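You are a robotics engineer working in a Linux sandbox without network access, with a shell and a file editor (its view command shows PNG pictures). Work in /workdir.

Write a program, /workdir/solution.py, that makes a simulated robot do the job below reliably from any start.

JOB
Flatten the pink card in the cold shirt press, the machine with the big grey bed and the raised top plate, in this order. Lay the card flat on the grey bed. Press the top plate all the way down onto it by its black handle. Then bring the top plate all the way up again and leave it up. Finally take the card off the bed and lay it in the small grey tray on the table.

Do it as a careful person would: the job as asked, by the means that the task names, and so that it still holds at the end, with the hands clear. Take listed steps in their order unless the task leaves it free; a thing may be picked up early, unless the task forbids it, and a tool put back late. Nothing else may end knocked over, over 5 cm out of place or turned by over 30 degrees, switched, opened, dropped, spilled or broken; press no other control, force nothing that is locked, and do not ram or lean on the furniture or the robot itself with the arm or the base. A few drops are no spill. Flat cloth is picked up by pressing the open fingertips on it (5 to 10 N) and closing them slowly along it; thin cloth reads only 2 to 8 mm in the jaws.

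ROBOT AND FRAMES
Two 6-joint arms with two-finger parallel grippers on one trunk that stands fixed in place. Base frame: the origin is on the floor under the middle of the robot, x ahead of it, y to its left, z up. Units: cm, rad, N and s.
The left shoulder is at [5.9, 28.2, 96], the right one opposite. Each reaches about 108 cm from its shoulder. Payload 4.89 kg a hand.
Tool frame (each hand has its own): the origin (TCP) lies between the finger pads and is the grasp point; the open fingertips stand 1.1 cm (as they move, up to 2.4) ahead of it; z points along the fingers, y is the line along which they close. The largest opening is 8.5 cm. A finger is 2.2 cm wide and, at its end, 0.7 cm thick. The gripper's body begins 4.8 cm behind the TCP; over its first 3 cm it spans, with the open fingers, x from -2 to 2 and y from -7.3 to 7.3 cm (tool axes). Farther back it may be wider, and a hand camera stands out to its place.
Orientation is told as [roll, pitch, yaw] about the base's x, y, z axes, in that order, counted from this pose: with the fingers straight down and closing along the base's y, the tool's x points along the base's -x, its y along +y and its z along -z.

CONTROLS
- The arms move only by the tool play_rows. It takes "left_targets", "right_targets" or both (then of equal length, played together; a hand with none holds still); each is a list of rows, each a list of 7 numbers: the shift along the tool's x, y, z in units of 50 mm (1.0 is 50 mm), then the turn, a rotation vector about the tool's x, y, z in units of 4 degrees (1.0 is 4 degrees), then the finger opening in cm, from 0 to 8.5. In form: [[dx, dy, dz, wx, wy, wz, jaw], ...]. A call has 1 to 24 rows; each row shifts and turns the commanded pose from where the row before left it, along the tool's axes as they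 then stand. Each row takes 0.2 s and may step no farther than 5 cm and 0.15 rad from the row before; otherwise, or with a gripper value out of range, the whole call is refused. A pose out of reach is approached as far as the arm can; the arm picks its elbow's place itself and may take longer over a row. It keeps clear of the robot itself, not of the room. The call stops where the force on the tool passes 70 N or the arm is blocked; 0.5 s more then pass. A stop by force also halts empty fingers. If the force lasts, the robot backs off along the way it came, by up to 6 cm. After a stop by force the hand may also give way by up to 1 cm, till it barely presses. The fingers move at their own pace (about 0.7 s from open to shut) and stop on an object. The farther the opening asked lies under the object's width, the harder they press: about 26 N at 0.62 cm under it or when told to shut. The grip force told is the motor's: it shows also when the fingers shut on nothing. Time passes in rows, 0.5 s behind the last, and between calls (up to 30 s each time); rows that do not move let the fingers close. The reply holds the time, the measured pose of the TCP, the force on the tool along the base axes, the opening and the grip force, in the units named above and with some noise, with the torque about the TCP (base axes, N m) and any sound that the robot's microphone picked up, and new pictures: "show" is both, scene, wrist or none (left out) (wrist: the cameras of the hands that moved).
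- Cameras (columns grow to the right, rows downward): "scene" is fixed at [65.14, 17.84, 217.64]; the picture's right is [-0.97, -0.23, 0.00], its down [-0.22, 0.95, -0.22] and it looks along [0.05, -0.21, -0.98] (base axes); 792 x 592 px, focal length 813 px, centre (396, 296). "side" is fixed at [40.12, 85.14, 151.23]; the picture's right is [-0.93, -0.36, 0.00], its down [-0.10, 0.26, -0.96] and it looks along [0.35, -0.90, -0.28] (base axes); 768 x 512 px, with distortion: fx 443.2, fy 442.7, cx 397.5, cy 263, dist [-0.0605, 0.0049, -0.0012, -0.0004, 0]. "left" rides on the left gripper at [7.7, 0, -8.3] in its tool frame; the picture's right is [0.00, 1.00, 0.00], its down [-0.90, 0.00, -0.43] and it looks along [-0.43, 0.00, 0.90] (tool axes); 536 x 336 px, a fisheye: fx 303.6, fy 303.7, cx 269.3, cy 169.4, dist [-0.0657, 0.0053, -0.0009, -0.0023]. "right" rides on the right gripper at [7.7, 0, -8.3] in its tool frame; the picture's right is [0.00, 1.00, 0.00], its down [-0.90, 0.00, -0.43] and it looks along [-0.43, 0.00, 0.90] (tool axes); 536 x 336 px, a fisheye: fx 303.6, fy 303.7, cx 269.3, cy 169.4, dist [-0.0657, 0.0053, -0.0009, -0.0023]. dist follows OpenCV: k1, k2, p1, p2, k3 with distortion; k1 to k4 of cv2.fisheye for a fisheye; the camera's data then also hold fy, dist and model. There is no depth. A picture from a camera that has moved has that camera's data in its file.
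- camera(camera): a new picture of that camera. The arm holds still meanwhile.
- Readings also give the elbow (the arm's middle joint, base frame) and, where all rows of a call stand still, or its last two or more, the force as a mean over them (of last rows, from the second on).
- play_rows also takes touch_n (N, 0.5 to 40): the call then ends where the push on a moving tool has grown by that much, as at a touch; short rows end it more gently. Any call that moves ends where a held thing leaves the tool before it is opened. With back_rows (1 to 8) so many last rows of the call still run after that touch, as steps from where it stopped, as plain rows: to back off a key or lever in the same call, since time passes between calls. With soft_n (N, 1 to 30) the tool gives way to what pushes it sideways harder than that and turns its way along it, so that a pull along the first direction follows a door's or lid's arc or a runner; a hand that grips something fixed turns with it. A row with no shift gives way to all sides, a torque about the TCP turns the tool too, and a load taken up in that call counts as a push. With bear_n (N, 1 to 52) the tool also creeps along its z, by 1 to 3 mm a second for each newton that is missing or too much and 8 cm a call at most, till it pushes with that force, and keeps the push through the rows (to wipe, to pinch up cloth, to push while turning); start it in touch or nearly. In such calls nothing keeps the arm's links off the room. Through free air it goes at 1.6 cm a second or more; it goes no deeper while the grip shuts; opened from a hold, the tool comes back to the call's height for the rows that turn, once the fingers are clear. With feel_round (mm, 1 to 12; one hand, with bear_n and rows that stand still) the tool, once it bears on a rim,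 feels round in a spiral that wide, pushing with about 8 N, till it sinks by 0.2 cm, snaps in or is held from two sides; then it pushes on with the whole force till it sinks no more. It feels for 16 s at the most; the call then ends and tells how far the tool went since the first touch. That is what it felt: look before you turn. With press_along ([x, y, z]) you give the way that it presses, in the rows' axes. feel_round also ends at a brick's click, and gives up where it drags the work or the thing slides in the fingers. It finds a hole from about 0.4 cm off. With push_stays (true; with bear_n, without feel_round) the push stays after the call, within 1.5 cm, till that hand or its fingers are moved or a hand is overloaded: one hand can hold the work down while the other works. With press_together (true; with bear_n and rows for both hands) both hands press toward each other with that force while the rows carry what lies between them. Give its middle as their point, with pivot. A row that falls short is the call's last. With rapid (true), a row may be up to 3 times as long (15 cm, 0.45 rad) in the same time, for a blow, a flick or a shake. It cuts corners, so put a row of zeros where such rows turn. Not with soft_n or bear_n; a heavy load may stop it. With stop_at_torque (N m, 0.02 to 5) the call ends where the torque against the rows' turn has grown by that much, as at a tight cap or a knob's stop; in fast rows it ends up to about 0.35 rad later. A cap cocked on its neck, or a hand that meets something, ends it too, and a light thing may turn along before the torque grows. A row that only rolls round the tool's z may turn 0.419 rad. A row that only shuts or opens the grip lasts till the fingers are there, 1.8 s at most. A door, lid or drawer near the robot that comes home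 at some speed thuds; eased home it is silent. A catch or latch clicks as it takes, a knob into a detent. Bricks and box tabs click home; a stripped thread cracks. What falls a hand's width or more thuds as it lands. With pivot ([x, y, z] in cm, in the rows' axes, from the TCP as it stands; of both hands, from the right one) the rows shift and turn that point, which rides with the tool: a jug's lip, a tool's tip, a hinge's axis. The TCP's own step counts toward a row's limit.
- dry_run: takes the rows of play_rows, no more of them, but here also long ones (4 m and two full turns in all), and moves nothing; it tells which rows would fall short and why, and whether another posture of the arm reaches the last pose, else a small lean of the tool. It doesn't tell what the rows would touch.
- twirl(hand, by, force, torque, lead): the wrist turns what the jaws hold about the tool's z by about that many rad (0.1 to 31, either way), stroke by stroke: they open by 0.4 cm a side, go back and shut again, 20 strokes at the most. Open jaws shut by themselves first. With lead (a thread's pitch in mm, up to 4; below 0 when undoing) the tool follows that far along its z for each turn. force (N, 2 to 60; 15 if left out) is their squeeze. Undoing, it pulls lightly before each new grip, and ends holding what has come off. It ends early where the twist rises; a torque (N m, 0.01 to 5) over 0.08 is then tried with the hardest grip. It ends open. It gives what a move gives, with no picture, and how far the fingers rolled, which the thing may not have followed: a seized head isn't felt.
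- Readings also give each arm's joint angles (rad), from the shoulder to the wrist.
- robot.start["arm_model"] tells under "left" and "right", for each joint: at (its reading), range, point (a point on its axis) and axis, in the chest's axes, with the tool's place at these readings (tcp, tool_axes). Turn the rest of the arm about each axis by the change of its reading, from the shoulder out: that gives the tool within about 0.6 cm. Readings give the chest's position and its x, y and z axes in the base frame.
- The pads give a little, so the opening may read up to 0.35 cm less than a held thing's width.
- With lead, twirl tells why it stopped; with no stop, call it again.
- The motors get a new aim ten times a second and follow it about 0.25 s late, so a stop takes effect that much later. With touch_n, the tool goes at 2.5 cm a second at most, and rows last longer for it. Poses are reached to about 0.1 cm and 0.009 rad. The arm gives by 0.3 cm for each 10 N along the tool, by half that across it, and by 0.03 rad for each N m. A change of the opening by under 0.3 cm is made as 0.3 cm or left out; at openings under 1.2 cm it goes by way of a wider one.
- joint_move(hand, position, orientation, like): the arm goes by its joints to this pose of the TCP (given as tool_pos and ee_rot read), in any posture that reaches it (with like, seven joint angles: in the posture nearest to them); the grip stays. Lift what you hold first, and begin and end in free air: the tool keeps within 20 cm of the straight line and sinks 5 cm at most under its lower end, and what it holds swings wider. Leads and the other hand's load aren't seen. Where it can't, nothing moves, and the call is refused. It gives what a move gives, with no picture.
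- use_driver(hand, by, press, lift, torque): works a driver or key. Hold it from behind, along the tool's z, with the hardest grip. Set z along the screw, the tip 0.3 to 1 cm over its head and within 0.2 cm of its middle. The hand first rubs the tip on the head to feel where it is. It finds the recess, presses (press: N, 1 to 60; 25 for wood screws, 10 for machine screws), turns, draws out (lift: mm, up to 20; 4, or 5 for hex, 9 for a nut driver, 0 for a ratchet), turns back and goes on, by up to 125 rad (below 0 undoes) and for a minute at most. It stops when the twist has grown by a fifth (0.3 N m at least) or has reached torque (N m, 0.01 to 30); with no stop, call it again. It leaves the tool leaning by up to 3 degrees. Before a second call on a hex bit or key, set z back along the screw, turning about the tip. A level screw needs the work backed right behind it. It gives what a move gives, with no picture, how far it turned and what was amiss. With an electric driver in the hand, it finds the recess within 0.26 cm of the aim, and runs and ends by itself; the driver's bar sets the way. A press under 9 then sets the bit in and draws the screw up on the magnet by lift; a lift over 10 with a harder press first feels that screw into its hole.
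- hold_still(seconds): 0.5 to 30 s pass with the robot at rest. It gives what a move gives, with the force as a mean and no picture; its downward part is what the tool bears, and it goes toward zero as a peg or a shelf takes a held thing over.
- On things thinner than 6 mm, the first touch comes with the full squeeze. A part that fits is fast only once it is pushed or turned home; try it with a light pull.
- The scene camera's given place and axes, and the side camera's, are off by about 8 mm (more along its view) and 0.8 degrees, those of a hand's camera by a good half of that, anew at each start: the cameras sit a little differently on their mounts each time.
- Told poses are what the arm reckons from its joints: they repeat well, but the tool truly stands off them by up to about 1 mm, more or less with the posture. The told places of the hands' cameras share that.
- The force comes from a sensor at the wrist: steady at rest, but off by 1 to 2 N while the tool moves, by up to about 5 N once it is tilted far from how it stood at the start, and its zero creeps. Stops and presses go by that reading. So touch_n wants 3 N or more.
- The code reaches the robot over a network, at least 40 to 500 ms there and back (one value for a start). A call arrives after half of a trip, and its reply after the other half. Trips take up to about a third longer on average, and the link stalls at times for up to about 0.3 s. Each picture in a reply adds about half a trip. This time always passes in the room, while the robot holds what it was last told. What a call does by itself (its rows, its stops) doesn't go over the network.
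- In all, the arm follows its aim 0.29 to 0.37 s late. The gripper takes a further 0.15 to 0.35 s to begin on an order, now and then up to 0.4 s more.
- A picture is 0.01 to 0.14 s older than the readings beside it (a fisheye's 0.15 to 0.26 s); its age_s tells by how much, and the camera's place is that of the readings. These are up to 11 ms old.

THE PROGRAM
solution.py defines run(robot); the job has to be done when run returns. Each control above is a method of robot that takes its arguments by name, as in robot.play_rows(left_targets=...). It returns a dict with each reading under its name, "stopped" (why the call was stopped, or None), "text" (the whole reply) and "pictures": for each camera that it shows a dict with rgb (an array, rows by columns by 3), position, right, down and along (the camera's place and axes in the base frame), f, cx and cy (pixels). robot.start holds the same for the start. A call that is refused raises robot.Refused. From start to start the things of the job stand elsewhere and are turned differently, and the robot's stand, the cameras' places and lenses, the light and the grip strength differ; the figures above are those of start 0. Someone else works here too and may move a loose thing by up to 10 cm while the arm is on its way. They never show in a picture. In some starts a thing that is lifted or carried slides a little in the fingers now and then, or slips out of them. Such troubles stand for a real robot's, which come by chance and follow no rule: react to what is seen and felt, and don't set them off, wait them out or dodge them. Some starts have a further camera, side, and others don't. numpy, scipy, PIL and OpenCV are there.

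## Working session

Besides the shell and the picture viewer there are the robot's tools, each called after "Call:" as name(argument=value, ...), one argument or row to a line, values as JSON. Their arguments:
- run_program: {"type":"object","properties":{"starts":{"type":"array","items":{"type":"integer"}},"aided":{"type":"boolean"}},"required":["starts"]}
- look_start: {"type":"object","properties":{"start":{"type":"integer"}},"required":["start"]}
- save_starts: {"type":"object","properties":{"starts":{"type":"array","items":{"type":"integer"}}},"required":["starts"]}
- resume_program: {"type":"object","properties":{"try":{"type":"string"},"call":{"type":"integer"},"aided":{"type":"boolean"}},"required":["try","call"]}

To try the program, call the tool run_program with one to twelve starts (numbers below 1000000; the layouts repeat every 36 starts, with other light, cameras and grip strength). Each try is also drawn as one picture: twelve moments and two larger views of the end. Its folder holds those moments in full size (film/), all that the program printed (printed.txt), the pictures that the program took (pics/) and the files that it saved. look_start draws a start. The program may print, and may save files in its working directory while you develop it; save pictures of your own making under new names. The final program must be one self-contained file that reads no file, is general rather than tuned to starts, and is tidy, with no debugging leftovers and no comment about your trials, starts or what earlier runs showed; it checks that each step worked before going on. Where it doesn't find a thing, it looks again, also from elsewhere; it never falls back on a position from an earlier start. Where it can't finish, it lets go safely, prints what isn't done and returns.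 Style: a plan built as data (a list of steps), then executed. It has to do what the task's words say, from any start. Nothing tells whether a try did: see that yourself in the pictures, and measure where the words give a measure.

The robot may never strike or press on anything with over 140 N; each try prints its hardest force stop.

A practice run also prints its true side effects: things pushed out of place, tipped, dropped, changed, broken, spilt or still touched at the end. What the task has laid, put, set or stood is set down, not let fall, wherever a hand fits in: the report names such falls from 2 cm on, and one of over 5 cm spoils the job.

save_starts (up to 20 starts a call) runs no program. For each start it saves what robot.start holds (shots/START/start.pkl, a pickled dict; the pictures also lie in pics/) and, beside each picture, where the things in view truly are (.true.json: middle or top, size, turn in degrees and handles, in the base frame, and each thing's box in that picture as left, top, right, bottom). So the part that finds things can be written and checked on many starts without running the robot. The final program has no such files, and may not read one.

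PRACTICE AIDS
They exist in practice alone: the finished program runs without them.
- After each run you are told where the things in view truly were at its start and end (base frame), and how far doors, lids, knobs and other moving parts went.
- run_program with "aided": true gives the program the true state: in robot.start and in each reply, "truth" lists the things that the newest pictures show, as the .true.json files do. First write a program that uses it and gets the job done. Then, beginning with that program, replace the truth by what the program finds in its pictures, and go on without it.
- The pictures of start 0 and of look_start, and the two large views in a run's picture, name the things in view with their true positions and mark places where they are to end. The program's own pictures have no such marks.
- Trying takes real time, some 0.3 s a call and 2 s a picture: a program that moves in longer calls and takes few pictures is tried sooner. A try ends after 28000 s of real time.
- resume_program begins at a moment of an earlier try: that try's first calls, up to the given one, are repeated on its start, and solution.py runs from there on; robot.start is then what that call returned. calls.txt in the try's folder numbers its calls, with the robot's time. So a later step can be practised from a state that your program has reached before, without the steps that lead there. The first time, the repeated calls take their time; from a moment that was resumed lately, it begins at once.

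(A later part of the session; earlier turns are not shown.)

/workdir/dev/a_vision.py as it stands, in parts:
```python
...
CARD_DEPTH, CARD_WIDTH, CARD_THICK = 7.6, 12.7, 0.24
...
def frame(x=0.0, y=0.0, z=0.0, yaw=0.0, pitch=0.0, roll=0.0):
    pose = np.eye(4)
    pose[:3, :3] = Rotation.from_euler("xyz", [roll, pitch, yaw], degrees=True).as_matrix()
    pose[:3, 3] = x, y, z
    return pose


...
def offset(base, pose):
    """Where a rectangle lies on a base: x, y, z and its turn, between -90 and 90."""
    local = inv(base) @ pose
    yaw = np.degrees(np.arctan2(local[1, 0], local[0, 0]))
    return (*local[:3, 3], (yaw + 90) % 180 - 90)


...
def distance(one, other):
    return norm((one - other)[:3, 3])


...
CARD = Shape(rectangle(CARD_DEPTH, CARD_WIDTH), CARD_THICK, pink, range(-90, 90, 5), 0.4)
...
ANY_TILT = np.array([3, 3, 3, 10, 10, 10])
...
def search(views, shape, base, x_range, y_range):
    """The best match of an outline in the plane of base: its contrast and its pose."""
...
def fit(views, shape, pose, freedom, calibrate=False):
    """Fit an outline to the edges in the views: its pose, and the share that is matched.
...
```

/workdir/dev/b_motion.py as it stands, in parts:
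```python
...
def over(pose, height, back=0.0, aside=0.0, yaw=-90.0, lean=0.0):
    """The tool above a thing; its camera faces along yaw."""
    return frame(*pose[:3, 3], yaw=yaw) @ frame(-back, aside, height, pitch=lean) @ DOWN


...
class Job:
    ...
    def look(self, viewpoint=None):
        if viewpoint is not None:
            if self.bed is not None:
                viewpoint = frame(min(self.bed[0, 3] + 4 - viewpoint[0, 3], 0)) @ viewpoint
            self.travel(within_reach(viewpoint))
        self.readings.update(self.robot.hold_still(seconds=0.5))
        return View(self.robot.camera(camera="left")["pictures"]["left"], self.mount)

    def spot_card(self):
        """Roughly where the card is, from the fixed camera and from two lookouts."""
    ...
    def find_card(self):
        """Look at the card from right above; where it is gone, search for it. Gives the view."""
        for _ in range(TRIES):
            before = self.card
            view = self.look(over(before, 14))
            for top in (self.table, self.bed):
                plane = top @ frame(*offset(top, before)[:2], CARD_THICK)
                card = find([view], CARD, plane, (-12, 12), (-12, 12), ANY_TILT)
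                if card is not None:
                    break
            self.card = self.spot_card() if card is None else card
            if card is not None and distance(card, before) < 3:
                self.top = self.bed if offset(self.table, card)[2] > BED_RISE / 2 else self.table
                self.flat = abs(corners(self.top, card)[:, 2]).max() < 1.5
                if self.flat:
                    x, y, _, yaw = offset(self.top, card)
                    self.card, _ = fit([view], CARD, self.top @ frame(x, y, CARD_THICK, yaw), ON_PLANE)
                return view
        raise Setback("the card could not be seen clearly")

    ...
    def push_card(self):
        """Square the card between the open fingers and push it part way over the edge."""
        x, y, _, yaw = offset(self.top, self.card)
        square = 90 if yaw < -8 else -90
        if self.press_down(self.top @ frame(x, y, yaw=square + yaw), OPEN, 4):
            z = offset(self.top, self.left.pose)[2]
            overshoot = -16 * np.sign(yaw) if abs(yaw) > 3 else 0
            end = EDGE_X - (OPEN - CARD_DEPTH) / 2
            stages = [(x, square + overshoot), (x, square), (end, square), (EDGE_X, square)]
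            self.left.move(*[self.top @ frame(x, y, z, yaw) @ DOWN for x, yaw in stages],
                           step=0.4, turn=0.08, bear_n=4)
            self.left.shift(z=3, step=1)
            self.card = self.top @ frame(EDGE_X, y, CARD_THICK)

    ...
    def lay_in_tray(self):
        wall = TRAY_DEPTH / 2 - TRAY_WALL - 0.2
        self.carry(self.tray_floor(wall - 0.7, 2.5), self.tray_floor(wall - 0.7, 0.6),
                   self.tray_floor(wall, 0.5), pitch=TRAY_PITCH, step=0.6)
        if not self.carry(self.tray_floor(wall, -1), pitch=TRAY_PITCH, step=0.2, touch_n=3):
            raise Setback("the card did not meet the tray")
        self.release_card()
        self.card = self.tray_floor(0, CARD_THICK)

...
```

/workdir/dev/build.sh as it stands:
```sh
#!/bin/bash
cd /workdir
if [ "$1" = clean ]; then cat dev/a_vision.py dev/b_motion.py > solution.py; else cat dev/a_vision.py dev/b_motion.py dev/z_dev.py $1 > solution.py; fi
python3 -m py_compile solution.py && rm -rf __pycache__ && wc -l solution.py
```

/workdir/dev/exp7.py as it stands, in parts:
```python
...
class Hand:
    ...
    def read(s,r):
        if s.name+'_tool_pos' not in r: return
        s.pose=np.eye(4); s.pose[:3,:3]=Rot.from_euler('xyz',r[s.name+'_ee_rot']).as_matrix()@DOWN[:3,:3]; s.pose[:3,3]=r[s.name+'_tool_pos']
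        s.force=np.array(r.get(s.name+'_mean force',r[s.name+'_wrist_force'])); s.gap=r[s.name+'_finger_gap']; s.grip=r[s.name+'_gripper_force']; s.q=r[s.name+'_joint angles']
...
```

```bash
cd /workdir; sed -n 1,135p runs/011_start5/log.txt | cut -c1-170
```

```text
#1 ready_right t=4 r p=[ 43.99 -35.96 111.96] F=[-2.9  1.1  1.4] gap=8.51 g=0.1 
#2 spot_card t=5 l p=[ 49.98  34.03 119.99] F=[ 0.1 -0.4  0.5] gap=8.51 g=0.0 
#3 spot_card CAM scene
#4 spot_card t=7 l p=[ 54.01  27.95 118.02] F=[-0.2  0.3  0.3] gap=8.51 g=0.0 
#6 spot_card CAM left
#7 spot_card t=12 l p=[ 54.22  -4.03 117.98] F=[-0.2  0.  -0.5] gap=8.51 g=0.0 
#9 spot_card CAM left
   == spot_card [61. 15. 87.]
#10 find_card_and_table t=16 l p=[ 60.96  14.98 112.97] F=[-0.5 -0.4  0.3] gap=8.51 g=0.0 
#12 find_card_and_table CAM left
      search card contrast 0.99
      fit card 1 share 1.00 [61.38 15.44 86.33 42.95] tilt 0.0
#13 find_card_and_table t=20 l p=[ 63.24  17.67 102.32] F=[-0.2  0.1  0.2] gap=8.51 g=0.1 
#15 find_card_and_table CAM left
#16 find_card_and_table t=25 l p=[ 56.37  23.34 102.3 ] F=[ 0.1 -1.8  1.2] gap=8.51 g=0.1 
#18 find_card_and_table CAM left
#19 find_card_and_table t=30 l p=[ 63.27  13.33 102.37] F=[-0.5  0.7  0.1] gap=8.51 g=0.1 
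#21 find_card_and_table CAM left
      fit card 4 share 1.00 [61.18 15.46 86.29 42.98] tilt 0.0
      search table contrast 0.33
      fit table 2 share 0.67 [56.04 15.46 86.05  0.07] tilt 0.0
   == card [61.18 15.46 86.29 42.98] err [ 0.04  0.02  0.05 -0.02] 
   == table [56.04 15.46 86.05  0.07] err [0.04 6.46 0.05 0.07] 
#22 find_bed t=35 l p=[ 64.07  15.51 112.03] F=[-0.1  0.  -0.3] gap=8.51 g=0.0 
#24 find_bed CAM left
      search bed contrast 0.51
      fit bed 1 share 0.83 [70.2   8.9  95.05  0.17] tilt 0.0
#25 find_bed t=40 l p=[ 73.21  12.81 109.11] F=[-0.2  0.2 -0.2] gap=8.51 g=0.0 
#27 find_bed CAM left
      fit bed 2 share 0.58 [70.09  8.97 95.05 -0.17] tilt 0.0
   == bed [70.09  8.97 95.05 -0.17] err [ 0.09 -0.03  0.05 -0.17] 
   == table [56.05  8.96 86.05  0.07] err [ 0.05 -0.04  0.05  0.07] 
#28 find_tray t=44 l p=[ 60.07   2.97 109.96] F=[0.3 0.2 0.2] gap=8.51 g=0.1 
#30 find_tray CAM left
      search tray contrast 0.62
      fit tray 1 share 0.61 [ 62.93 -10.01  88.05   0.06] tilt 0.0
#31 find_tray t=49 l p=[ 62.97  -6.02 101.04] F=[-0.3  0.4  0.3] gap=8.51 g=0.1 
#33 find_tray CAM left
      search tray contrast 0.59
      fit tray 1 share 1.00 [63.02 -9.99 88.05  0.05] tilt 0.0
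   == tray [63.02 -9.99 88.05  0.05] err [0.02 0.01 0.05 0.05] 
   == tray [63.02 -9.99 88.05  0.05] err [0.02 0.01 0.05 0.05] 
#34 find_handle t=55 l p=[ 50.08  33.93 120.19] F=[-0.4 -0.5  0.2] gap=8.51 g=0.0 
#35 find_handle t=60 l p=[ 76.03  17.82 148.48] F=[ 0.  -2.4  1.7] gap=8.51 g=0.0 
#37 find_handle CAM left
#38 find_handle t=65 l p=[ 50.1   33.86 119.9 ] F=[-0.2  0.   0. ] gap=8.51 g=0.1 
   == plate 54.90 true 55.0
#39 find_card t=69 l p=[ 61.24  15.46 100.31] F=[-0.3  0.3  0.2] gap=8.51 g=0.0 
#41 find_card CAM left
      search card contrast 0.99
      fit card 1 share 1.00 [61.21 15.52 86.32 43.01] tilt 0.2
      fit card 1 share 1.00 [61.21 15.51 86.29 43.02] tilt 0.0
   == card [61.21 15.51 86.29 43.02] err [-0.01 -0.    0.05  0.02] ('flat', np.True_)
#42 press_down t=74 l p=[61.23 15.55 90.4 ] F=[-0.3  0.1  0. ] gap=3.03 g=0.0 
#44 card_stayed CAM left
      fit card 1 share 0.85 [61.17 15.55 86.29 43.14] tilt 0.0
   == card_stayed True
#45 press_down t=78 l p=[61.22 15.55 88.57] F=[-0.2  0.1  1. ] gap=3.03 g=0.2 ('touch_n', 3) TOUCH
#46 press_down t=79 l p=[61.22 15.54 88.56] F=[-1.4  0.8  7. ] gap=3.03 g=0.1 ('bear_n', 6) 
#47 drag_card t=81 l p=[61.12 10.1  88.54] F=[0.2 3.3 7. ] gap=3.07 g=0.9 ('bear_n', 6) 
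#48 drag_card t=82 l p=[61.07 10.   90.29] F=[ 0.1  0.3 -0.1] gap=3.0 g=0.1 
#49 find_card t=87 l p=[ 61.07  10.05 100.36] F=[-0.4 -0.1 -0.2] gap=8.51 g=0.1 
#51 find_card CAM left
      search card contrast 0.99
      fit card 1 share 1.00 [61.15 11.31 86.34 42.92] tilt 0.2
      fit card 1 share 1.00 [61.15 11.3  86.29 42.94] tilt 0.0
   == card [61.15 11.3  86.29 42.94] err [-0.04  0.03  0.05 -0.06] ('flat', np.True_)
#52 press_down t=91 l p=[61.07 11.34 90.26] F=[-0.1  0.2  0.3] gap=8.51 g=0.0 
#54 card_stayed CAM left
      fit card 1 share 1.00 [61.19 11.3  86.29 42.87] tilt 0.0
   == card_stayed True
#55 press_down t=95 l p=[61.15 11.28 87.08] F=[0.  0.2 1.2] gap=8.51 g=0.1 ('touch_n', 3) TOUCH
#56 press_down t=96 l p=[61.14 11.28 87.08] F=[-1.   0.8  4.7] gap=8.51 g=0.4 ('bear_n', 4) 
#57 push_card t=102 l p=[58.64 11.34 87.04] F=[2.2 0.  3.3] gap=8.51 g=0.5 ('bear_n', 4) 
#58 push_card t=104 l p=[57.09 11.33 86.96] F=[-0.1 -0.3  3.4] gap=8.58 g=0.9 ('bear_n', 4) 
#59 push_card t=106 l p=[57.13 11.3  89.88] F=[-0.4  0.4 -0.3] gap=8.51 g=0.1 
#60 find_card t=108 l p=[ 57.14  11.29 100.26] F=[ 0.1  0.1 -0.1] gap=8.51 g=0.0 
#62 find_card CAM left
      search card contrast 0.95
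      fit card 1 share 1.00 [57.36 11.38 86.33  0.13] tilt 0.8
      fit card 1 share 1.00 [57.36 11.37 86.29  0.17] tilt 0.0
   == card [57.36 11.37 86.29  0.17] err [-0.06  0.03  0.05  0.17] ('flat', np.True_)
#63 grip_card t=111 l p=[ 59.29  24.39 102.35] F=[ 0.  -0.3 -0.4] gap=8.51 g=0.0 
#64 grip_card t=116 r p=[49.17 11.33 86.34] F=[-4.   1.8  2.6] gap=3.0 g=0.0 
#66 card_stayed CAM left
      fit card 1 share 1.00 [57.34 11.22 86.29  0.12] tilt 0.0
   == card_stayed True
#67 grip_card t=120 r p=[53.22 11.47 86.41] F=[-3.9  1.7  2.3] gap=3.0 g=0.1 ('touch_n', 5) 
#68 grip_card t=122 r p=[53.22 11.46 86.41] F=[-3.6  1.7  2.2] gap=0.22 g=14.3 
#69 grip_card t=123 r p=[53.23 11.46 87.37] F=[-3.9  1.4  1.1] gap=0.22 g=14.6 
#70 grip_card t=126 l p=[ 49.94  33.92 120.04] F=[ 0.4  0.1 -0.2] gap=8.51 g=0.1 
#71 lay_on_bed t=129 r p=[ 58.4   11.47 100.01] F=[-2.5  1.3  0.5] gap=0.22 g=14.3 
#72 lay_on_bed t=132 r p=[ 74.94   8.96 100.07] F=[-3.3  1.2  0.7] gap=0.22 g=14.0 
#73 lay_on_bed t=134 r p=[74.94  8.96 98.29] F=[-2.4  1.5  1.6] gap=0.22 g=14.0 ('touch_n', 3) TOUCH
#74 release_card t=136 r p=[74.93  8.96 98.24] F=[-2.9  1.2  0.9] gap=1.41 g=0.0 
#75 release_card t=138 r p=[71.78  8.99 99.82] F=[-2.5  0.9  0.9] gap=1.41 g=0.1 
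#76 retire_right t=143 r p=[ 44.64 -33.57 111.6 ] F=[-3.1  1.4  1.3] gap=1.41 g=0.0 
#77 retire_right t=144 r p=[ 43.83 -35.81 112.01] F=[-3.   1.6  1.1] gap=1.41 g=0.1 
#78 find_card t=148 l p=[ 74.08   8.9  110.69] F=[-0.4  0.7 -0.2] gap=8.51 g=0.0 
#80 find_card CAM left
      search card contrast 0.51
      fit card 1 share 0.51 [80.99  3.27 86.4  -0.77] tilt 0.4
#81 find_card t=151 l p=[ 74.1    3.31 100.37] F=[0.  0.2 0.1] gap=8.51 g=0.0 
#83 find_card CAM left
      search card contrast 0.67
      fit card 1 share 0.74 [80.65  0.31 86.4  89.15] tilt 0.4
      fit card 1 share 0.74 [80.69  0.26 86.29 88.95] tilt 0.0
   == card [80.69  0.26 86.29 88.95] err [-2.74  8.6  -8.95 89.95] ('flat', np.True_)
SETBACK check_on_bed the card does not lie flat on the bed
#84 retire_left t=157 l p=[ 50.21  34.02 120.08] F=[ 0.1 -0.1 -0.2] gap=8.51 g=0.1 
#85 let_go t=158 r p=[ 43.8  -35.82 112.02] F=[-2.9  1.5  0.8] gap=1.41 g=0.0 
#86 find_card t=163 l p=[ 74.07   0.37 100.17] F=[-0.6  0.3 -0.1] gap=8.51 g=0.0 
#88 find_card CAM left
      search card contrast 0.67
      fit card 1 share 0.74 [80.63  2.32 86.56 89.02] tilt 0.1
      fit card 1 share 0.71 [80.72  2.21 86.29 88.91] tilt 0.0
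   == card [80.72  2.21 86.29 88.91] err [-2.74  6.65 -8.95 89.91] ('flat', np.True_)
#89 press_down t=168 l p=[65.07  2.25 90.55] F=[0.2 0.2 0.1] gap=3.03 g=0.1 
#91 card_stayed CAM left
      fit card 1 share 0.00 [80.72  2.21 86.29 88.91] tilt 0.0
   == card_stayed False
#92 find_card t=174 l p=[ 74.08   2.17 100.26] F=[-0.9  0.1 -0.3] gap=8.51 g=0.1 
#94 find_card CAM left
      search card contrast 0.67
      fit card 1 share 0.74 [80.65  1.07 86.48 89.1 ] tilt 0.3
      fit card 1 share 0.74 [80.71  0.98 86.29 88.94] tilt 0.0
   == card [80.71  0.98 86.29 88.94] err [-2.75  7.87 -8.95 89.94] ('flat', np.True_)
#95 press_down t=180 l p=[65.07  0.95 90.62] F=[0.  0.4 0.2] gap=3.03 g=0.1 
#97 card_stayed CAM left
      fit card 1 share 0.00 [80.71  0.98 86.29 88.94] tilt 0.0
   == card_stayed False
#98 find_card t=185 l p=[ 74.1    0.97 100.25] F=[-0.4  0.3 -0.2] gap=8.51 g=0.1 
#100 find_card CAM left
      search card contrast 0.67
      fit card 1 share 0.74 [80.63  1.92 86.51 89.  ] tilt 0.1
```

```bash
cd /workdir; python3 - <<'E'
p='/workdir/dev/b_motion.py'; s=open(p).read()
old=s[s.index("            view = self.look(over(before, 14))"):s.index("                self.top = self.bed if offset")]
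new='''            view = self.look(over(before, 14))
            planes = [top @ frame(*offset(top, before)[:2], CARD_THICK) for top in (self.table, self.bed)]
            guesses = [search([view], CARD, plane, (-12, 12), (-12, 12))[1] for plane in planes]
            card, share = max((fit([view], CARD, guess, ANY_TILT) for guess in guesses),
                              key=lambda match: match[1])
            self.card = card if share > 0.5 else self.spot_card()
            if share > 0.5 and distance(card, before) < 3:
'''
s=s.replace(old,new); open(p,'w').write(s)
E
dev/build.sh
```

```text
909 solution.py
```

Call:
run_program(
  starts=[5,2],
  aided=true,
)

```text
start 5: the program ran to its end; ended at 313 s after 153 calls; force stops 0; side effects: none; picture: runs/012_start5/film.png
truly, at the start (base frame, cm): tape log card middle [61.2, 15.5, 86.1], turned 133.0 degrees; shirt press bed top [87.0, 9.0, 95.0], turned -90.0 degrees; shirt press platen middle [95.1, 9.0, 117.4], turned to 55.0 degrees (shut 0.0, open 55.0); blank badge tray top [63.0, -10.0, 86.3], turned -90.0 degrees; old notes cassette middle [64.0, -27.0, 86.4], turned -85.0 degrees; badge press lever middle [92.5, -31.0, 126.8], turned to -0.0 degrees (shut 0.0, open 60.0); scrap tape reel middle [66.0, -44.0, 86.5], turned 15.0 degrees; blank badge tray middle [63.0, -10.0, 87.0], turned -90.0 degrees
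truly, at the end (base frame, cm): tape log card middle [63.2, -9.9, 86.4], turned 89.0 degrees; shirt press bed top [87.0, 9.0, 95.0], turned -90.0 degrees; shirt press platen middle [95.1, 9.0, 117.4], turned to 55.0 degrees (shut 0.0, open 55.0); blank badge tray top [63.2, -9.9, 86.3], turned -90.0 degrees; old notes cassette middle [64.0, -27.0, 86.4], turned -85.0 degrees; scrap tape reel middle [66.0, -44.0, 86.5], turned 15.0 degrees; blank badge tray middle [63.2, -9.9, 87.0], turned -90.0 degrees; bulk eraser switch middle [76.0, -54.0, 90.3], turned to -0.0 degrees (shut 0.0, open 50.0); sticky tape reel middle [66.2, -64.0, 86.5], turned 25.0 degrees
truly, parts that move: shirt press platen turns from 0 (shut) to 55 (open) degrees: 55 at the start, 0.2 to 55 on the way, 55 at the end; badge press lever turns from 0 (shut) to 60 (open) degrees: -0 at the start, -0 to -0 on the way, -0 at the end; bulk eraser switch turns from 0 (shut) to 50 (open) degrees: -0 at the start, -0 to -0 on the way, -0 at the end; shirt press switch turns from 0 (shut) to 50 (open) degrees: -0 at the start, -0 to -0 on the way, -0 at the end; badge press ram slides from 0 (shut) to 52 (open) mm: 0 at the start, 0 to 0 on the way, 0 at the end
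Done: the card was pressed and lies in the tray.

start 2: the program ran to its end; ended at 351 s after 151 calls; force stops 0; side effects: none; picture: runs/012_start2/film.png
truly, at the start (base frame, cm): tape log card middle [62.5, 8.1, 86.1], turned -10.0 degrees; shirt press bed top [87.0, -1.0, 95.0], turned -90.0 degrees; shirt press platen middle [95.1, -1.0, 117.4], turned to 55.0 degrees (shut 0.0, open 55.0); blank badge tray top [63.0, -20.0, 86.3], turned -90.0 degrees; blank badge tray middle [63.0, -20.0, 87.0], turned -90.0 degrees; old notes cassette middle [64.0, -37.0, 86.4], turned -85.0 degrees; badge press lever middle [92.5, -41.0, 126.8], turned to -0.0 degrees (shut 0.0, open 60.0)
truly, at the end (base frame, cm): tape log card middle [63.3, -19.8, 86.4], turned -89.0 degrees; shirt press bed top [87.0, -1.0, 95.0], turned -90.0 degrees; shirt press platen middle [95.1, -1.0, 117.4], turned to 55.0 degrees (shut 0.0, open 55.0); blank badge tray top [63.0, -20.0, 86.3], turned -90.0 degrees; old notes cassette middle [64.0, -37.0, 86.4], turned -85.0 degrees; blank badge tray middle [63.0, -20.0, 87.0], turned -90.0 degrees; scrap tape reel middle [66.0, -54.0, 86.5], turned 15.0 degrees
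truly, parts that move: shirt press platen turns from 0 (shut) to 55 (open) degrees: 55 at the start, 0.2 to 55 on the way, 55 at the end; badge press lever turns from 0 (shut) to 60 (open) degrees: -0 at the start, -0 to -0 on the way, -0 at the end; badge press ram slides from 0 (shut) to 52 (open) mm: 0 at the start, 0 to 0 on the way, 0 at the end; shirt press switch turns from 0 (shut) to 50 (open) degrees: -0 at the start, -0 to -0 on the way, -0 at the end
Done: the card was pressed and lies in the tray.
```

```bash
cd /workdir; sed -n '/grip_handle/,$p' runs/012_start2/log.txt | grep -v "search\|CAM" | cut -c1-175; echo; grep "grip_handle\|turn_plate\|free_catch\|plate " runs/012_start5/log.txt | cut -c1-175
```

```text
#80 grip_handle t=176 l p=[ 50.05  33.99 119.99] F=[ 0.2 -0.3 -0.5] gap=8.52 g=0.0 
#81 grip_handle t=182 l p=[ 83.89   5.67 143.84] F=[-2.4  3.8 -1.4] gap=6.0 g=0.1 
#82 grip_handle t=186 l p=[ 88.68   4.14 141.06] F=[-2.2  4.1 -2. ] gap=6.0 g=0.0 ('touch_n', 8) 
#83 grip_handle t=188 l p=[ 88.69   4.08 141.04] F=[-5.6  5.3 -1.5] gap=2.16 g=35.8 
#84 turn_plate t=193 l p=[ 66.36   4.07 113.03] F=[-7.4  4.1  2.2] gap=2.16 g=35.5 rightF=[-3.5  0.9 -2.3] 
#85 turn_plate t=195 l p=[ 65.43   4.07 108.47] F=[-7.4  3.1  2.3] gap=2.16 g=36.1 rightF=[-3.4  1.1 -2.1] 
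#86 turn_plate t=198 l p=[ 65.14   4.07 106.14] F=[-6.   6.1 -5.3] gap=2.16 g=36.1 rightF=[-3.   0.8 -2.4] ('touch_n', 18) TOUCH heard: click
   == plate 0.27 true 0.2
#87 free_catch t=202 r p=[ 61.53  -7.02 109.4 ] F=[-3.6  0.9 -1.3] gap=8.52 g=0.1 leftF=[-9.5  5.8 -4.2] 
#88 free_catch t=205 r p=[ 66.12  -5.68 108.53] F=[-4.1  0.9 -1.6] gap=8.52 g=0.0 leftF=[-9.4  5.8 -3.8] ('touch_n', 8) 
#89 free_catch t=207 r p=[ 66.17  -5.69 108.99] F=[-4.   1.  -1.7] gap=8.52 g=0.1 leftF=[-9.1  6.1 -4. ] 
#90 free_catch t=208 r p=[ 66.14  -5.67 109.23] F=[ -4.8   1.1 -13.1] gap=8.57 g=0.1 leftF=[-9.8  6.3 -3.2] 
#91 free_catch t=210 r p=[ 66.13  -5.66 109.25] F=[ -7.3   1.  -31.4] gap=8.57 g=0.7 leftF=[-9.3  5.7 -3.8] 
#92 free_catch t=212 r p=[ 66.14  -5.66 109.25] F=[ -6.6   4.1 -42.8] gap=8.57 g=0.4 leftF=[-10.2   5.2  -2.7] 
#93 turn_plate t=216 l p=[ 65.63   4.05 109.33] F=[-18.    5.2 -25.1] gap=2.16 g=35.7 rightF=[-3.6  1.2 -1.3] 
#94 free_catch t=218 r p=[ 66.26  -5.76 108.48] F=[-3.9  1.  -1.2] gap=8.52 g=0.0 leftF=[-17.9   5.5 -24.6] 
#95 retire_right t=222 r p=[ 43.87 -35.92 111.96] F=[-3.3  1.1 -2.1] gap=8.52 g=0.0 
#96 turn_plate t=224 l p=[ 65.64   4.06 109.43] F=[-17.6   5.3 -23.3] gap=2.16 g=36.2 rightF=[-3.3  0.8 -2. ] 
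#97 turn_plate t=230 l p=[ 86.97   4.06 140.12] F=[-23.6   9.8 -12. ] gap=2.16 g=35.6 rightF=[-3.6  1.2 -2. ] 
#98 turn_plate t=231 l p=[ 87.01   4.06 140.14] F=[-24.4  10.5 -11.5] gap=2.16 g=35.6 rightF=[-3.4  1.  -2.2] 
#99 turn_plate t=234 l p=[ 88.64   4.06 141.07] F=[-6.8  6.4 -1.4] gap=2.16 g=35.8 rightF=[-3.1  1.  -2. ] ('touch_n', 8) TOUCH
#100 retire_left t=236 l p=[ 88.62   3.96 141.22] F=[-2.1  3.9 -1.7] gap=6.0 g=0.0 
#101 retire_left t=238 l p=[ 78.62   7.11 147.19] F=[-2.1  4.1 -1.6] gap=6.0 g=0.1 
#102 retire_left t=243 l p=[ 50.17  34.09 120.  ] F=[-0.4 -0.4 -0.7] gap=8.52 g=0.0 
#103 find_handle t=244 l p=[ 50.01  34.02 119.98] F=[ 0.  -0.1 -0.7] gap=8.52 g=0.1 
#104 find_handle t=249 l p=[ 76.02   8.07 148.5 ] F=[-2.4  4.2 -1.3] gap=8.52 g=0.1 
#107 find_handle t=256 l p=[ 49.97  33.86 120.01] F=[-0.4 -0.8 -0.7] gap=8.52 g=0.0 
   == plate 55.00 true 55.0
#108 find_tray t=260 l p=[ 60.03  -6.97 109.8 ] F=[ 0.   0.5 -0.3] gap=8.52 g=0.0 
      fit tray 1 share 0.54 [ 63.   -20.22  87.91   0.41] tilt 0.0
#111 find_tray t=266 l p=[ 62.99 -16.21 100.92] F=[-0.4  0.  -0.4] gap=8.52 g=0.0 
      fit tray 1 share 0.81 [ 63.19 -19.84  87.91  -0.04] tilt 0.0
   == tray [ 63.19 -19.84  87.91  -0.04] err [ 0.19  0.16 -0.09 -0.04] 
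   == tray [ 63.19 -19.84  87.91  -0.04] err [ 0.19  0.16 -0.09 -0.04] 
#114 find_card t=270 l p=[ 72.74  -0.37 109.11] F=[-0.1 -0.6 -0.7] gap=8.52 g=0.2 
      fit card 1 share 0.69 [81.79 -0.45 79.86 88.43] tilt 0.2
      fit card 1 share 1.00 [78.06 -1.03 95.1  -1.62] tilt 0.5
      fit card 1 share 1.00 [78.05 -1.02 95.15 -1.52] tilt 0.0
   == card [78.05 -1.02 95.15 -1.52] err [ 0.14  0.18 -0.09  0.48] ('flat', np.True_)
#117 press_down t=275 l p=[78.03 -1.06 99.17] F=[ 0.1  0.2 -0.4] gap=8.52 g=0.0 
      fit card 1 share 1.00 [78.12 -0.98 95.15 -1.62] tilt 0.0
   == card_stayed True
#120 press_down t=279 l p=[78.02 -1.08 96.05] F=[-0.2 -0.4  0.8] gap=8.52 g=0.6 ('touch_n', 3) TOUCH
#121 press_down t=281 l p=[78.03 -1.08 96.04] F=[-0.5 -0.1  3.7] gap=8.52 g=1.3 ('bear_n', 4) 
#122 push_card t=286 l p=[71.26 -1.   95.94] F=[-0.6 -0.8  3.4] gap=8.57 g=1.7 ('bear_n', 4) 
#123 push_card t=288 l p=[71.29 -0.95 98.76] F=[-0.3 -0.5 -1. ] gap=8.52 g=0.0 
#124 find_card t=290 l p=[ 71.35  -1.05 109.16] F=[-0.3  0.1 -0.7] gap=8.52 g=0.0 
      fit card 1 share 0.50 [73.01 -1.89 86.81 -0.02] tilt 0.9
      fit card 1 share 1.00 [71.58 -1.07 95.16 -0.22] tilt 1.3
      fit card 1 share 1.00 [71.57 -1.09 95.15 -0.15] tilt 0.0
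   == card [71.57 -1.09 95.15 -0.15] err [ 0.07  0.21 -0.09 -0.15] ('flat', np.True_)
#127 grip_card t=294 l p=[ 73.55  11.91 111.16] F=[-0.1 -0.4 -0.6] gap=8.52 g=0.0 
#128 grip_card t=299 r p=[63.34 -1.18 95.11] F=[-4.2  0.7 -2.7] gap=3.0 g=0.0 
      fit card 1 share 0.96 [71.5  -1.29 95.15 -0.26] tilt 0.0
   == card_stayed True
#131 grip_card t=303 r p=[67.43 -1.06 95.25] F=[-4.6  0.6 -2.9] gap=3.0 g=0.1 ('touch_n', 5) 
#132 grip_card t=305 r p=[67.43 -1.07 95.26] F=[-4.2  0.8 -2.9] gap=0.24 g=30.2 
#133 grip_card t=306 r p=[67.41 -1.09 96.23] F=[-4.2  0.7 -3. ] gap=0.24 g=29.7 
#134 grip_card t=310 l p=[ 49.86  33.85 119.77] F=[-0.4 -0.5 -0.8] gap=8.52 g=0.0 
#135 hover_over_tray t=312 r p=[57.78 -0.99 96.49] F=[-4.   0.6 -2.8] gap=0.24 g=30.2 
#136 hover_over_tray t=315 r p=[58.53 -1.07 93.89] F=[-3.   0.5 -2. ] gap=0.24 g=29.7 
#137 hover_over_tray t=318 r p=[ 56.9  -19.87  93.5 ] F=[-2.9  0.8 -2. ] gap=0.24 g=29.4 
#138 hover_over_tray t=323 l p=[ 65.27 -10.83 104.97] F=[-0.7 -0.2 -0.7] gap=8.52 g=0.0 
      fit card 1 share 0.91 [ 60.57 -20.03  91.52  -0.66] tilt 29.8
   == held [ 60.57 -20.03  91.52  -0.66] err [ 0.17 -0.03 -0.12 -0.66] 
      fit tray 1 share 0.51 [ 63.09 -19.8   87.91  -0.09] tilt 0.0
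   == tray [ 63.09 -19.8   87.91  -0.09] err [ 0.09  0.2  -0.09 -0.09] 
#141 lay_in_tray t=328 r p=[ 60.19 -19.62  90.83] F=[-2.8  1.  -1.9] gap=0.24 g=29.9 
#142 lay_in_tray t=330 r p=[ 60.1  -19.7   90.11] F=[-2.6  0.9 -1. ] gap=0.24 g=29.8 ('touch_n', 3) TOUCH
#143 release_card t=332 r p=[ 60.1  -19.7   90.12] F=[-2.8  0.8 -1.8] gap=1.39 g=0.2 
#144 release_card t=335 r p=[ 57.12 -19.73  91.85] F=[-2.4  0.5 -2.1] gap=1.39 g=0.0 
#145 retire_right t=339 r p=[ 43.93 -35.92 112.03] F=[-3.3  1.  -2.5] gap=1.39 g=0.1 
#146 find_card t=341 l p=[ 63.04 -19.73 100.46] F=[ 0.1  0.3 -0.4] gap=8.52 g=0.1 
      fit card 1 share 1.00 [ 63.4  -19.61  86.59   0.63] tilt 0.9
      fit card 1 share 0.35 [ 59.23 -16.3   95.52 -88.36] tilt 0.8
      fit card 1 share 0.69 [ 63.42 -19.69  86.15   0.98] tilt 0.0
   == card [ 63.42 -19.69  86.15   0.98] err [ 0.12  0.11 -0.39 -0.02] ('flat', np.True_)
      fit tray 1 share 0.97 [ 63.22 -19.82  87.91   0.12] tilt 0.0
   == tray [ 63.22 -19.82  87.91   0.12] err [ 0.22  0.18 -0.09  0.12] 
#149 retire_left t=348 l p=[ 50.1   33.87 120.32] F=[-0.6 -0.4 -0.7] gap=8.52 g=0.1 
#150 retire_left t=349 l p=[ 50.11  33.82 120.33] F=[-0.4 -0.3 -0.8] gap=8.52 g=0.2 
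#151 let_go t=350 r p=[ 43.94 -35.95 112.02] F=[-3.3  1.1 -2.7] gap=1.39 g=0.1 

   == plate 54.90 true 55.0
#81 grip_handle t=154 l p=[ 49.97  34.07 120.17] F=[-0.3 -0.4 -0.1] gap=8.51 g=0.0 
#82 grip_handle t=159 l p=[ 83.58  15.29 144.05] F=[-0.3 -2.3  1.5] gap=5.99 g=0.0 
#83 grip_handle t=162 l p=[ 88.54  13.97 141.12] F=[-0.1 -2.2  2.3] gap=5.99 g=0.1 ('touch_n', 8) 
#84 grip_handle t=164 l p=[ 88.5   13.94 141.09] F=[-1.  -3.5  2. ] gap=2.15 g=19.4 
#85 turn_plate t=170 l p=[ 65.83  14.01 111.83] F=[-3.4 -5.4  6. ] gap=2.15 g=20.4 rightF=[-2.8  1.4  0.6] 
#86 turn_plate t=171 l p=[ 65.22  13.99 108.68] F=[-3.  -5.6  5.4] gap=2.15 g=20.4 rightF=[-2.6  1.5  0.6] 
#87 turn_plate t=173 l p=[ 64.93  14.   106.16] F=[-2.2 -3.6  0.6] gap=2.15 g=19.8 rightF=[-2.9  1.3  0.9] ('touch_n', 18) TOUCH heard: click
   == plate 0.05 true 0.2
#88 free_catch t=178 r p=[ 61.32   3.   109.5 ] F=[-3.6  0.9  1.5] gap=8.51 g=0.0 leftF=[-5.6 -3.7 -2.3] 
#89 free_catch t=181 r p=[ 66.11   4.28 108.48] F=[-3.8  0.8  1.4] gap=8.51 g=0.1 leftF=[-5.8 -3.9 -1.8] ('touch_n', 8) 
#90 free_catch t=182 r p=[ 66.1    4.29 108.96] F=[-3.   1.3  1.1] gap=8.51 g=0.1 leftF=[-6.  -3.7 -1.9] 
#91 free_catch t=184 r p=[ 66.11   4.29 109.34] F=[-4.4  1.6 -5.8] gap=8.51 g=0.6 leftF=[-6.8 -3.7 -1.6] 
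#92 free_catch t=185 r p=[ 66.11   4.31 109.36] F=[ -6.3   1.6 -23. ] gap=8.55 g=0.4 leftF=[-7.5 -3.7 -0.9] 
#93 free_catch t=187 r p=[ 66.12   4.32 109.37] F=[ -6.1   1.7 -35.8] gap=8.55 g=0.4 leftF=[-8.1 -3.7 -0.3] 
#94 free_catch t=188 r p=[ 66.13   4.32 109.37] F=[ -6.3   1.9 -46.7] gap=8.55 g=0.0 leftF=[-8.9 -3.2  0. ] 
#95 turn_plate t=192 l p=[ 65.47  14.   109.78] F=[-14.1  -3.2 -21. ] gap=2.11 g=19.7 rightF=[-3.6  0.7  1.5] 
#96 free_catch t=194 r p=[ 66.12   4.29 108.42] F=[-3.3  1.4  1.5] gap=8.51 g=0.1 leftF=[-14.   -3.3 -20.8] 
#98 turn_plate t=200 l p=[ 65.48  14.   109.83] F=[-11.9  -2.7 -17.6] gap=2.15 g=19.8 rightF=[-2.7  1.6  1.5] 
#99 turn_plate t=206 l p=[ 86.85  13.91 140.2 ] F=[-23.3   0.3  -7.1] gap=2.15 g=19.6 rightF=[-2.6  1.4  1.2] 
#100 turn_plate t=207 l p=[ 86.86  13.91 140.2 ] F=[-22.5  -0.1  -7.2] gap=2.15 g=20.5 rightF=[-2.6  1.3  1.3] 
#101 turn_plate t=210 l p=[ 88.46  13.9  141.12] F=[-3.8 -0.5  1.7] gap=2.15 g=19.8 rightF=[-2.8  1.8  1.1] ('touch_n', 8) TOUCH
   == plate 54.90 true 55.0
```

View /workdir/runs/012_start2/film.png

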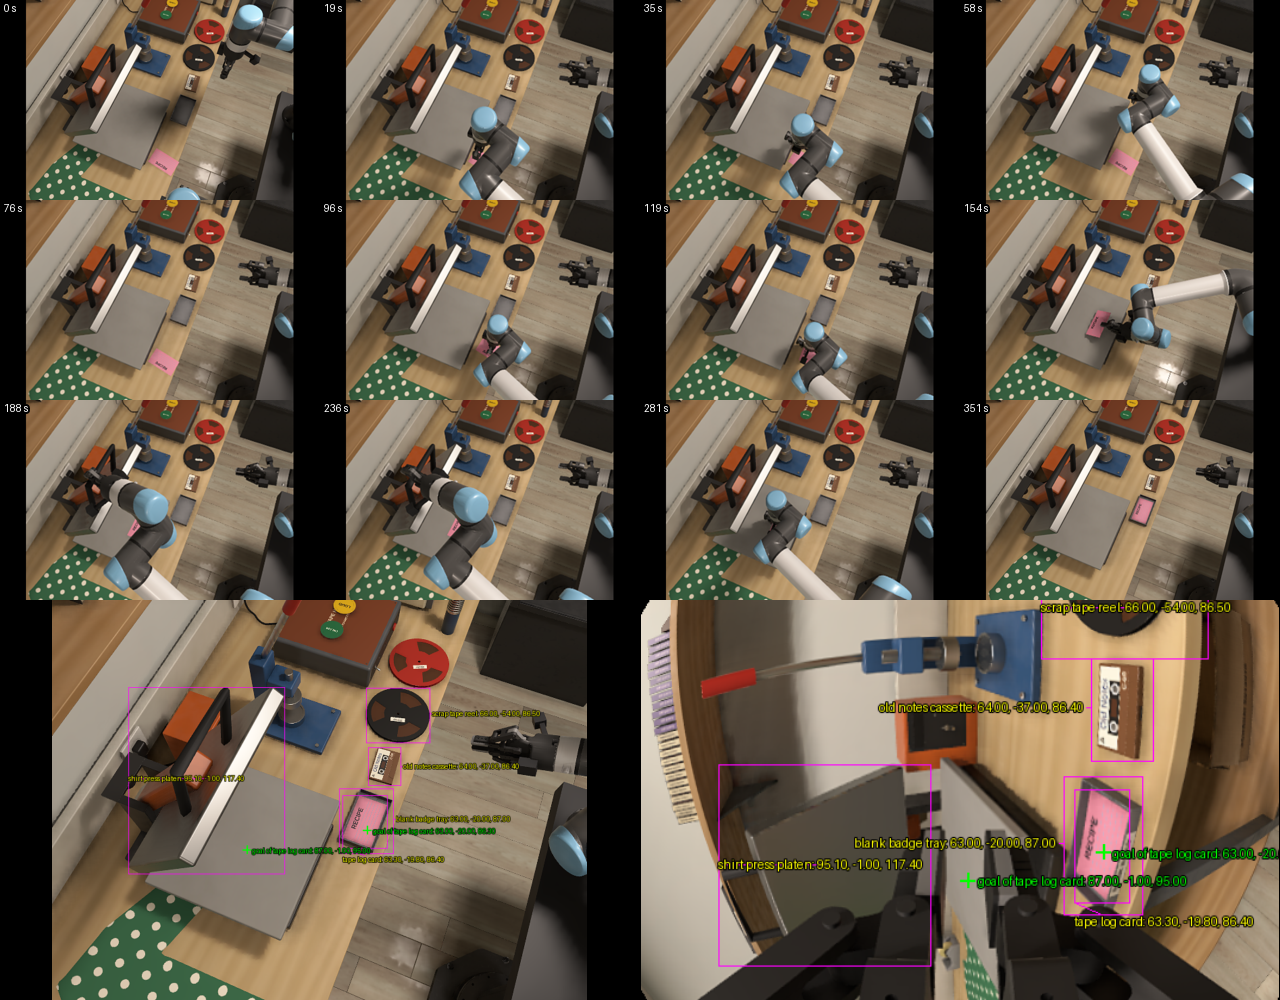

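```bash
cd /workdir; sed -i 's|end = EDGE_X - (OPEN - CARD_DEPTH) / 2$|end = EDGE_X - (OPEN - CARD_DEPTH) / 2 - 0.2|; s|wall = TRAY_DEPTH / 2 - TRAY_WALL - 0.2|wall = TRAY_DEPTH / 2 - TRAY_WALL - 0.3|' dev/b_motion.py; dev/build.sh
```

```text
909 solution.py
```

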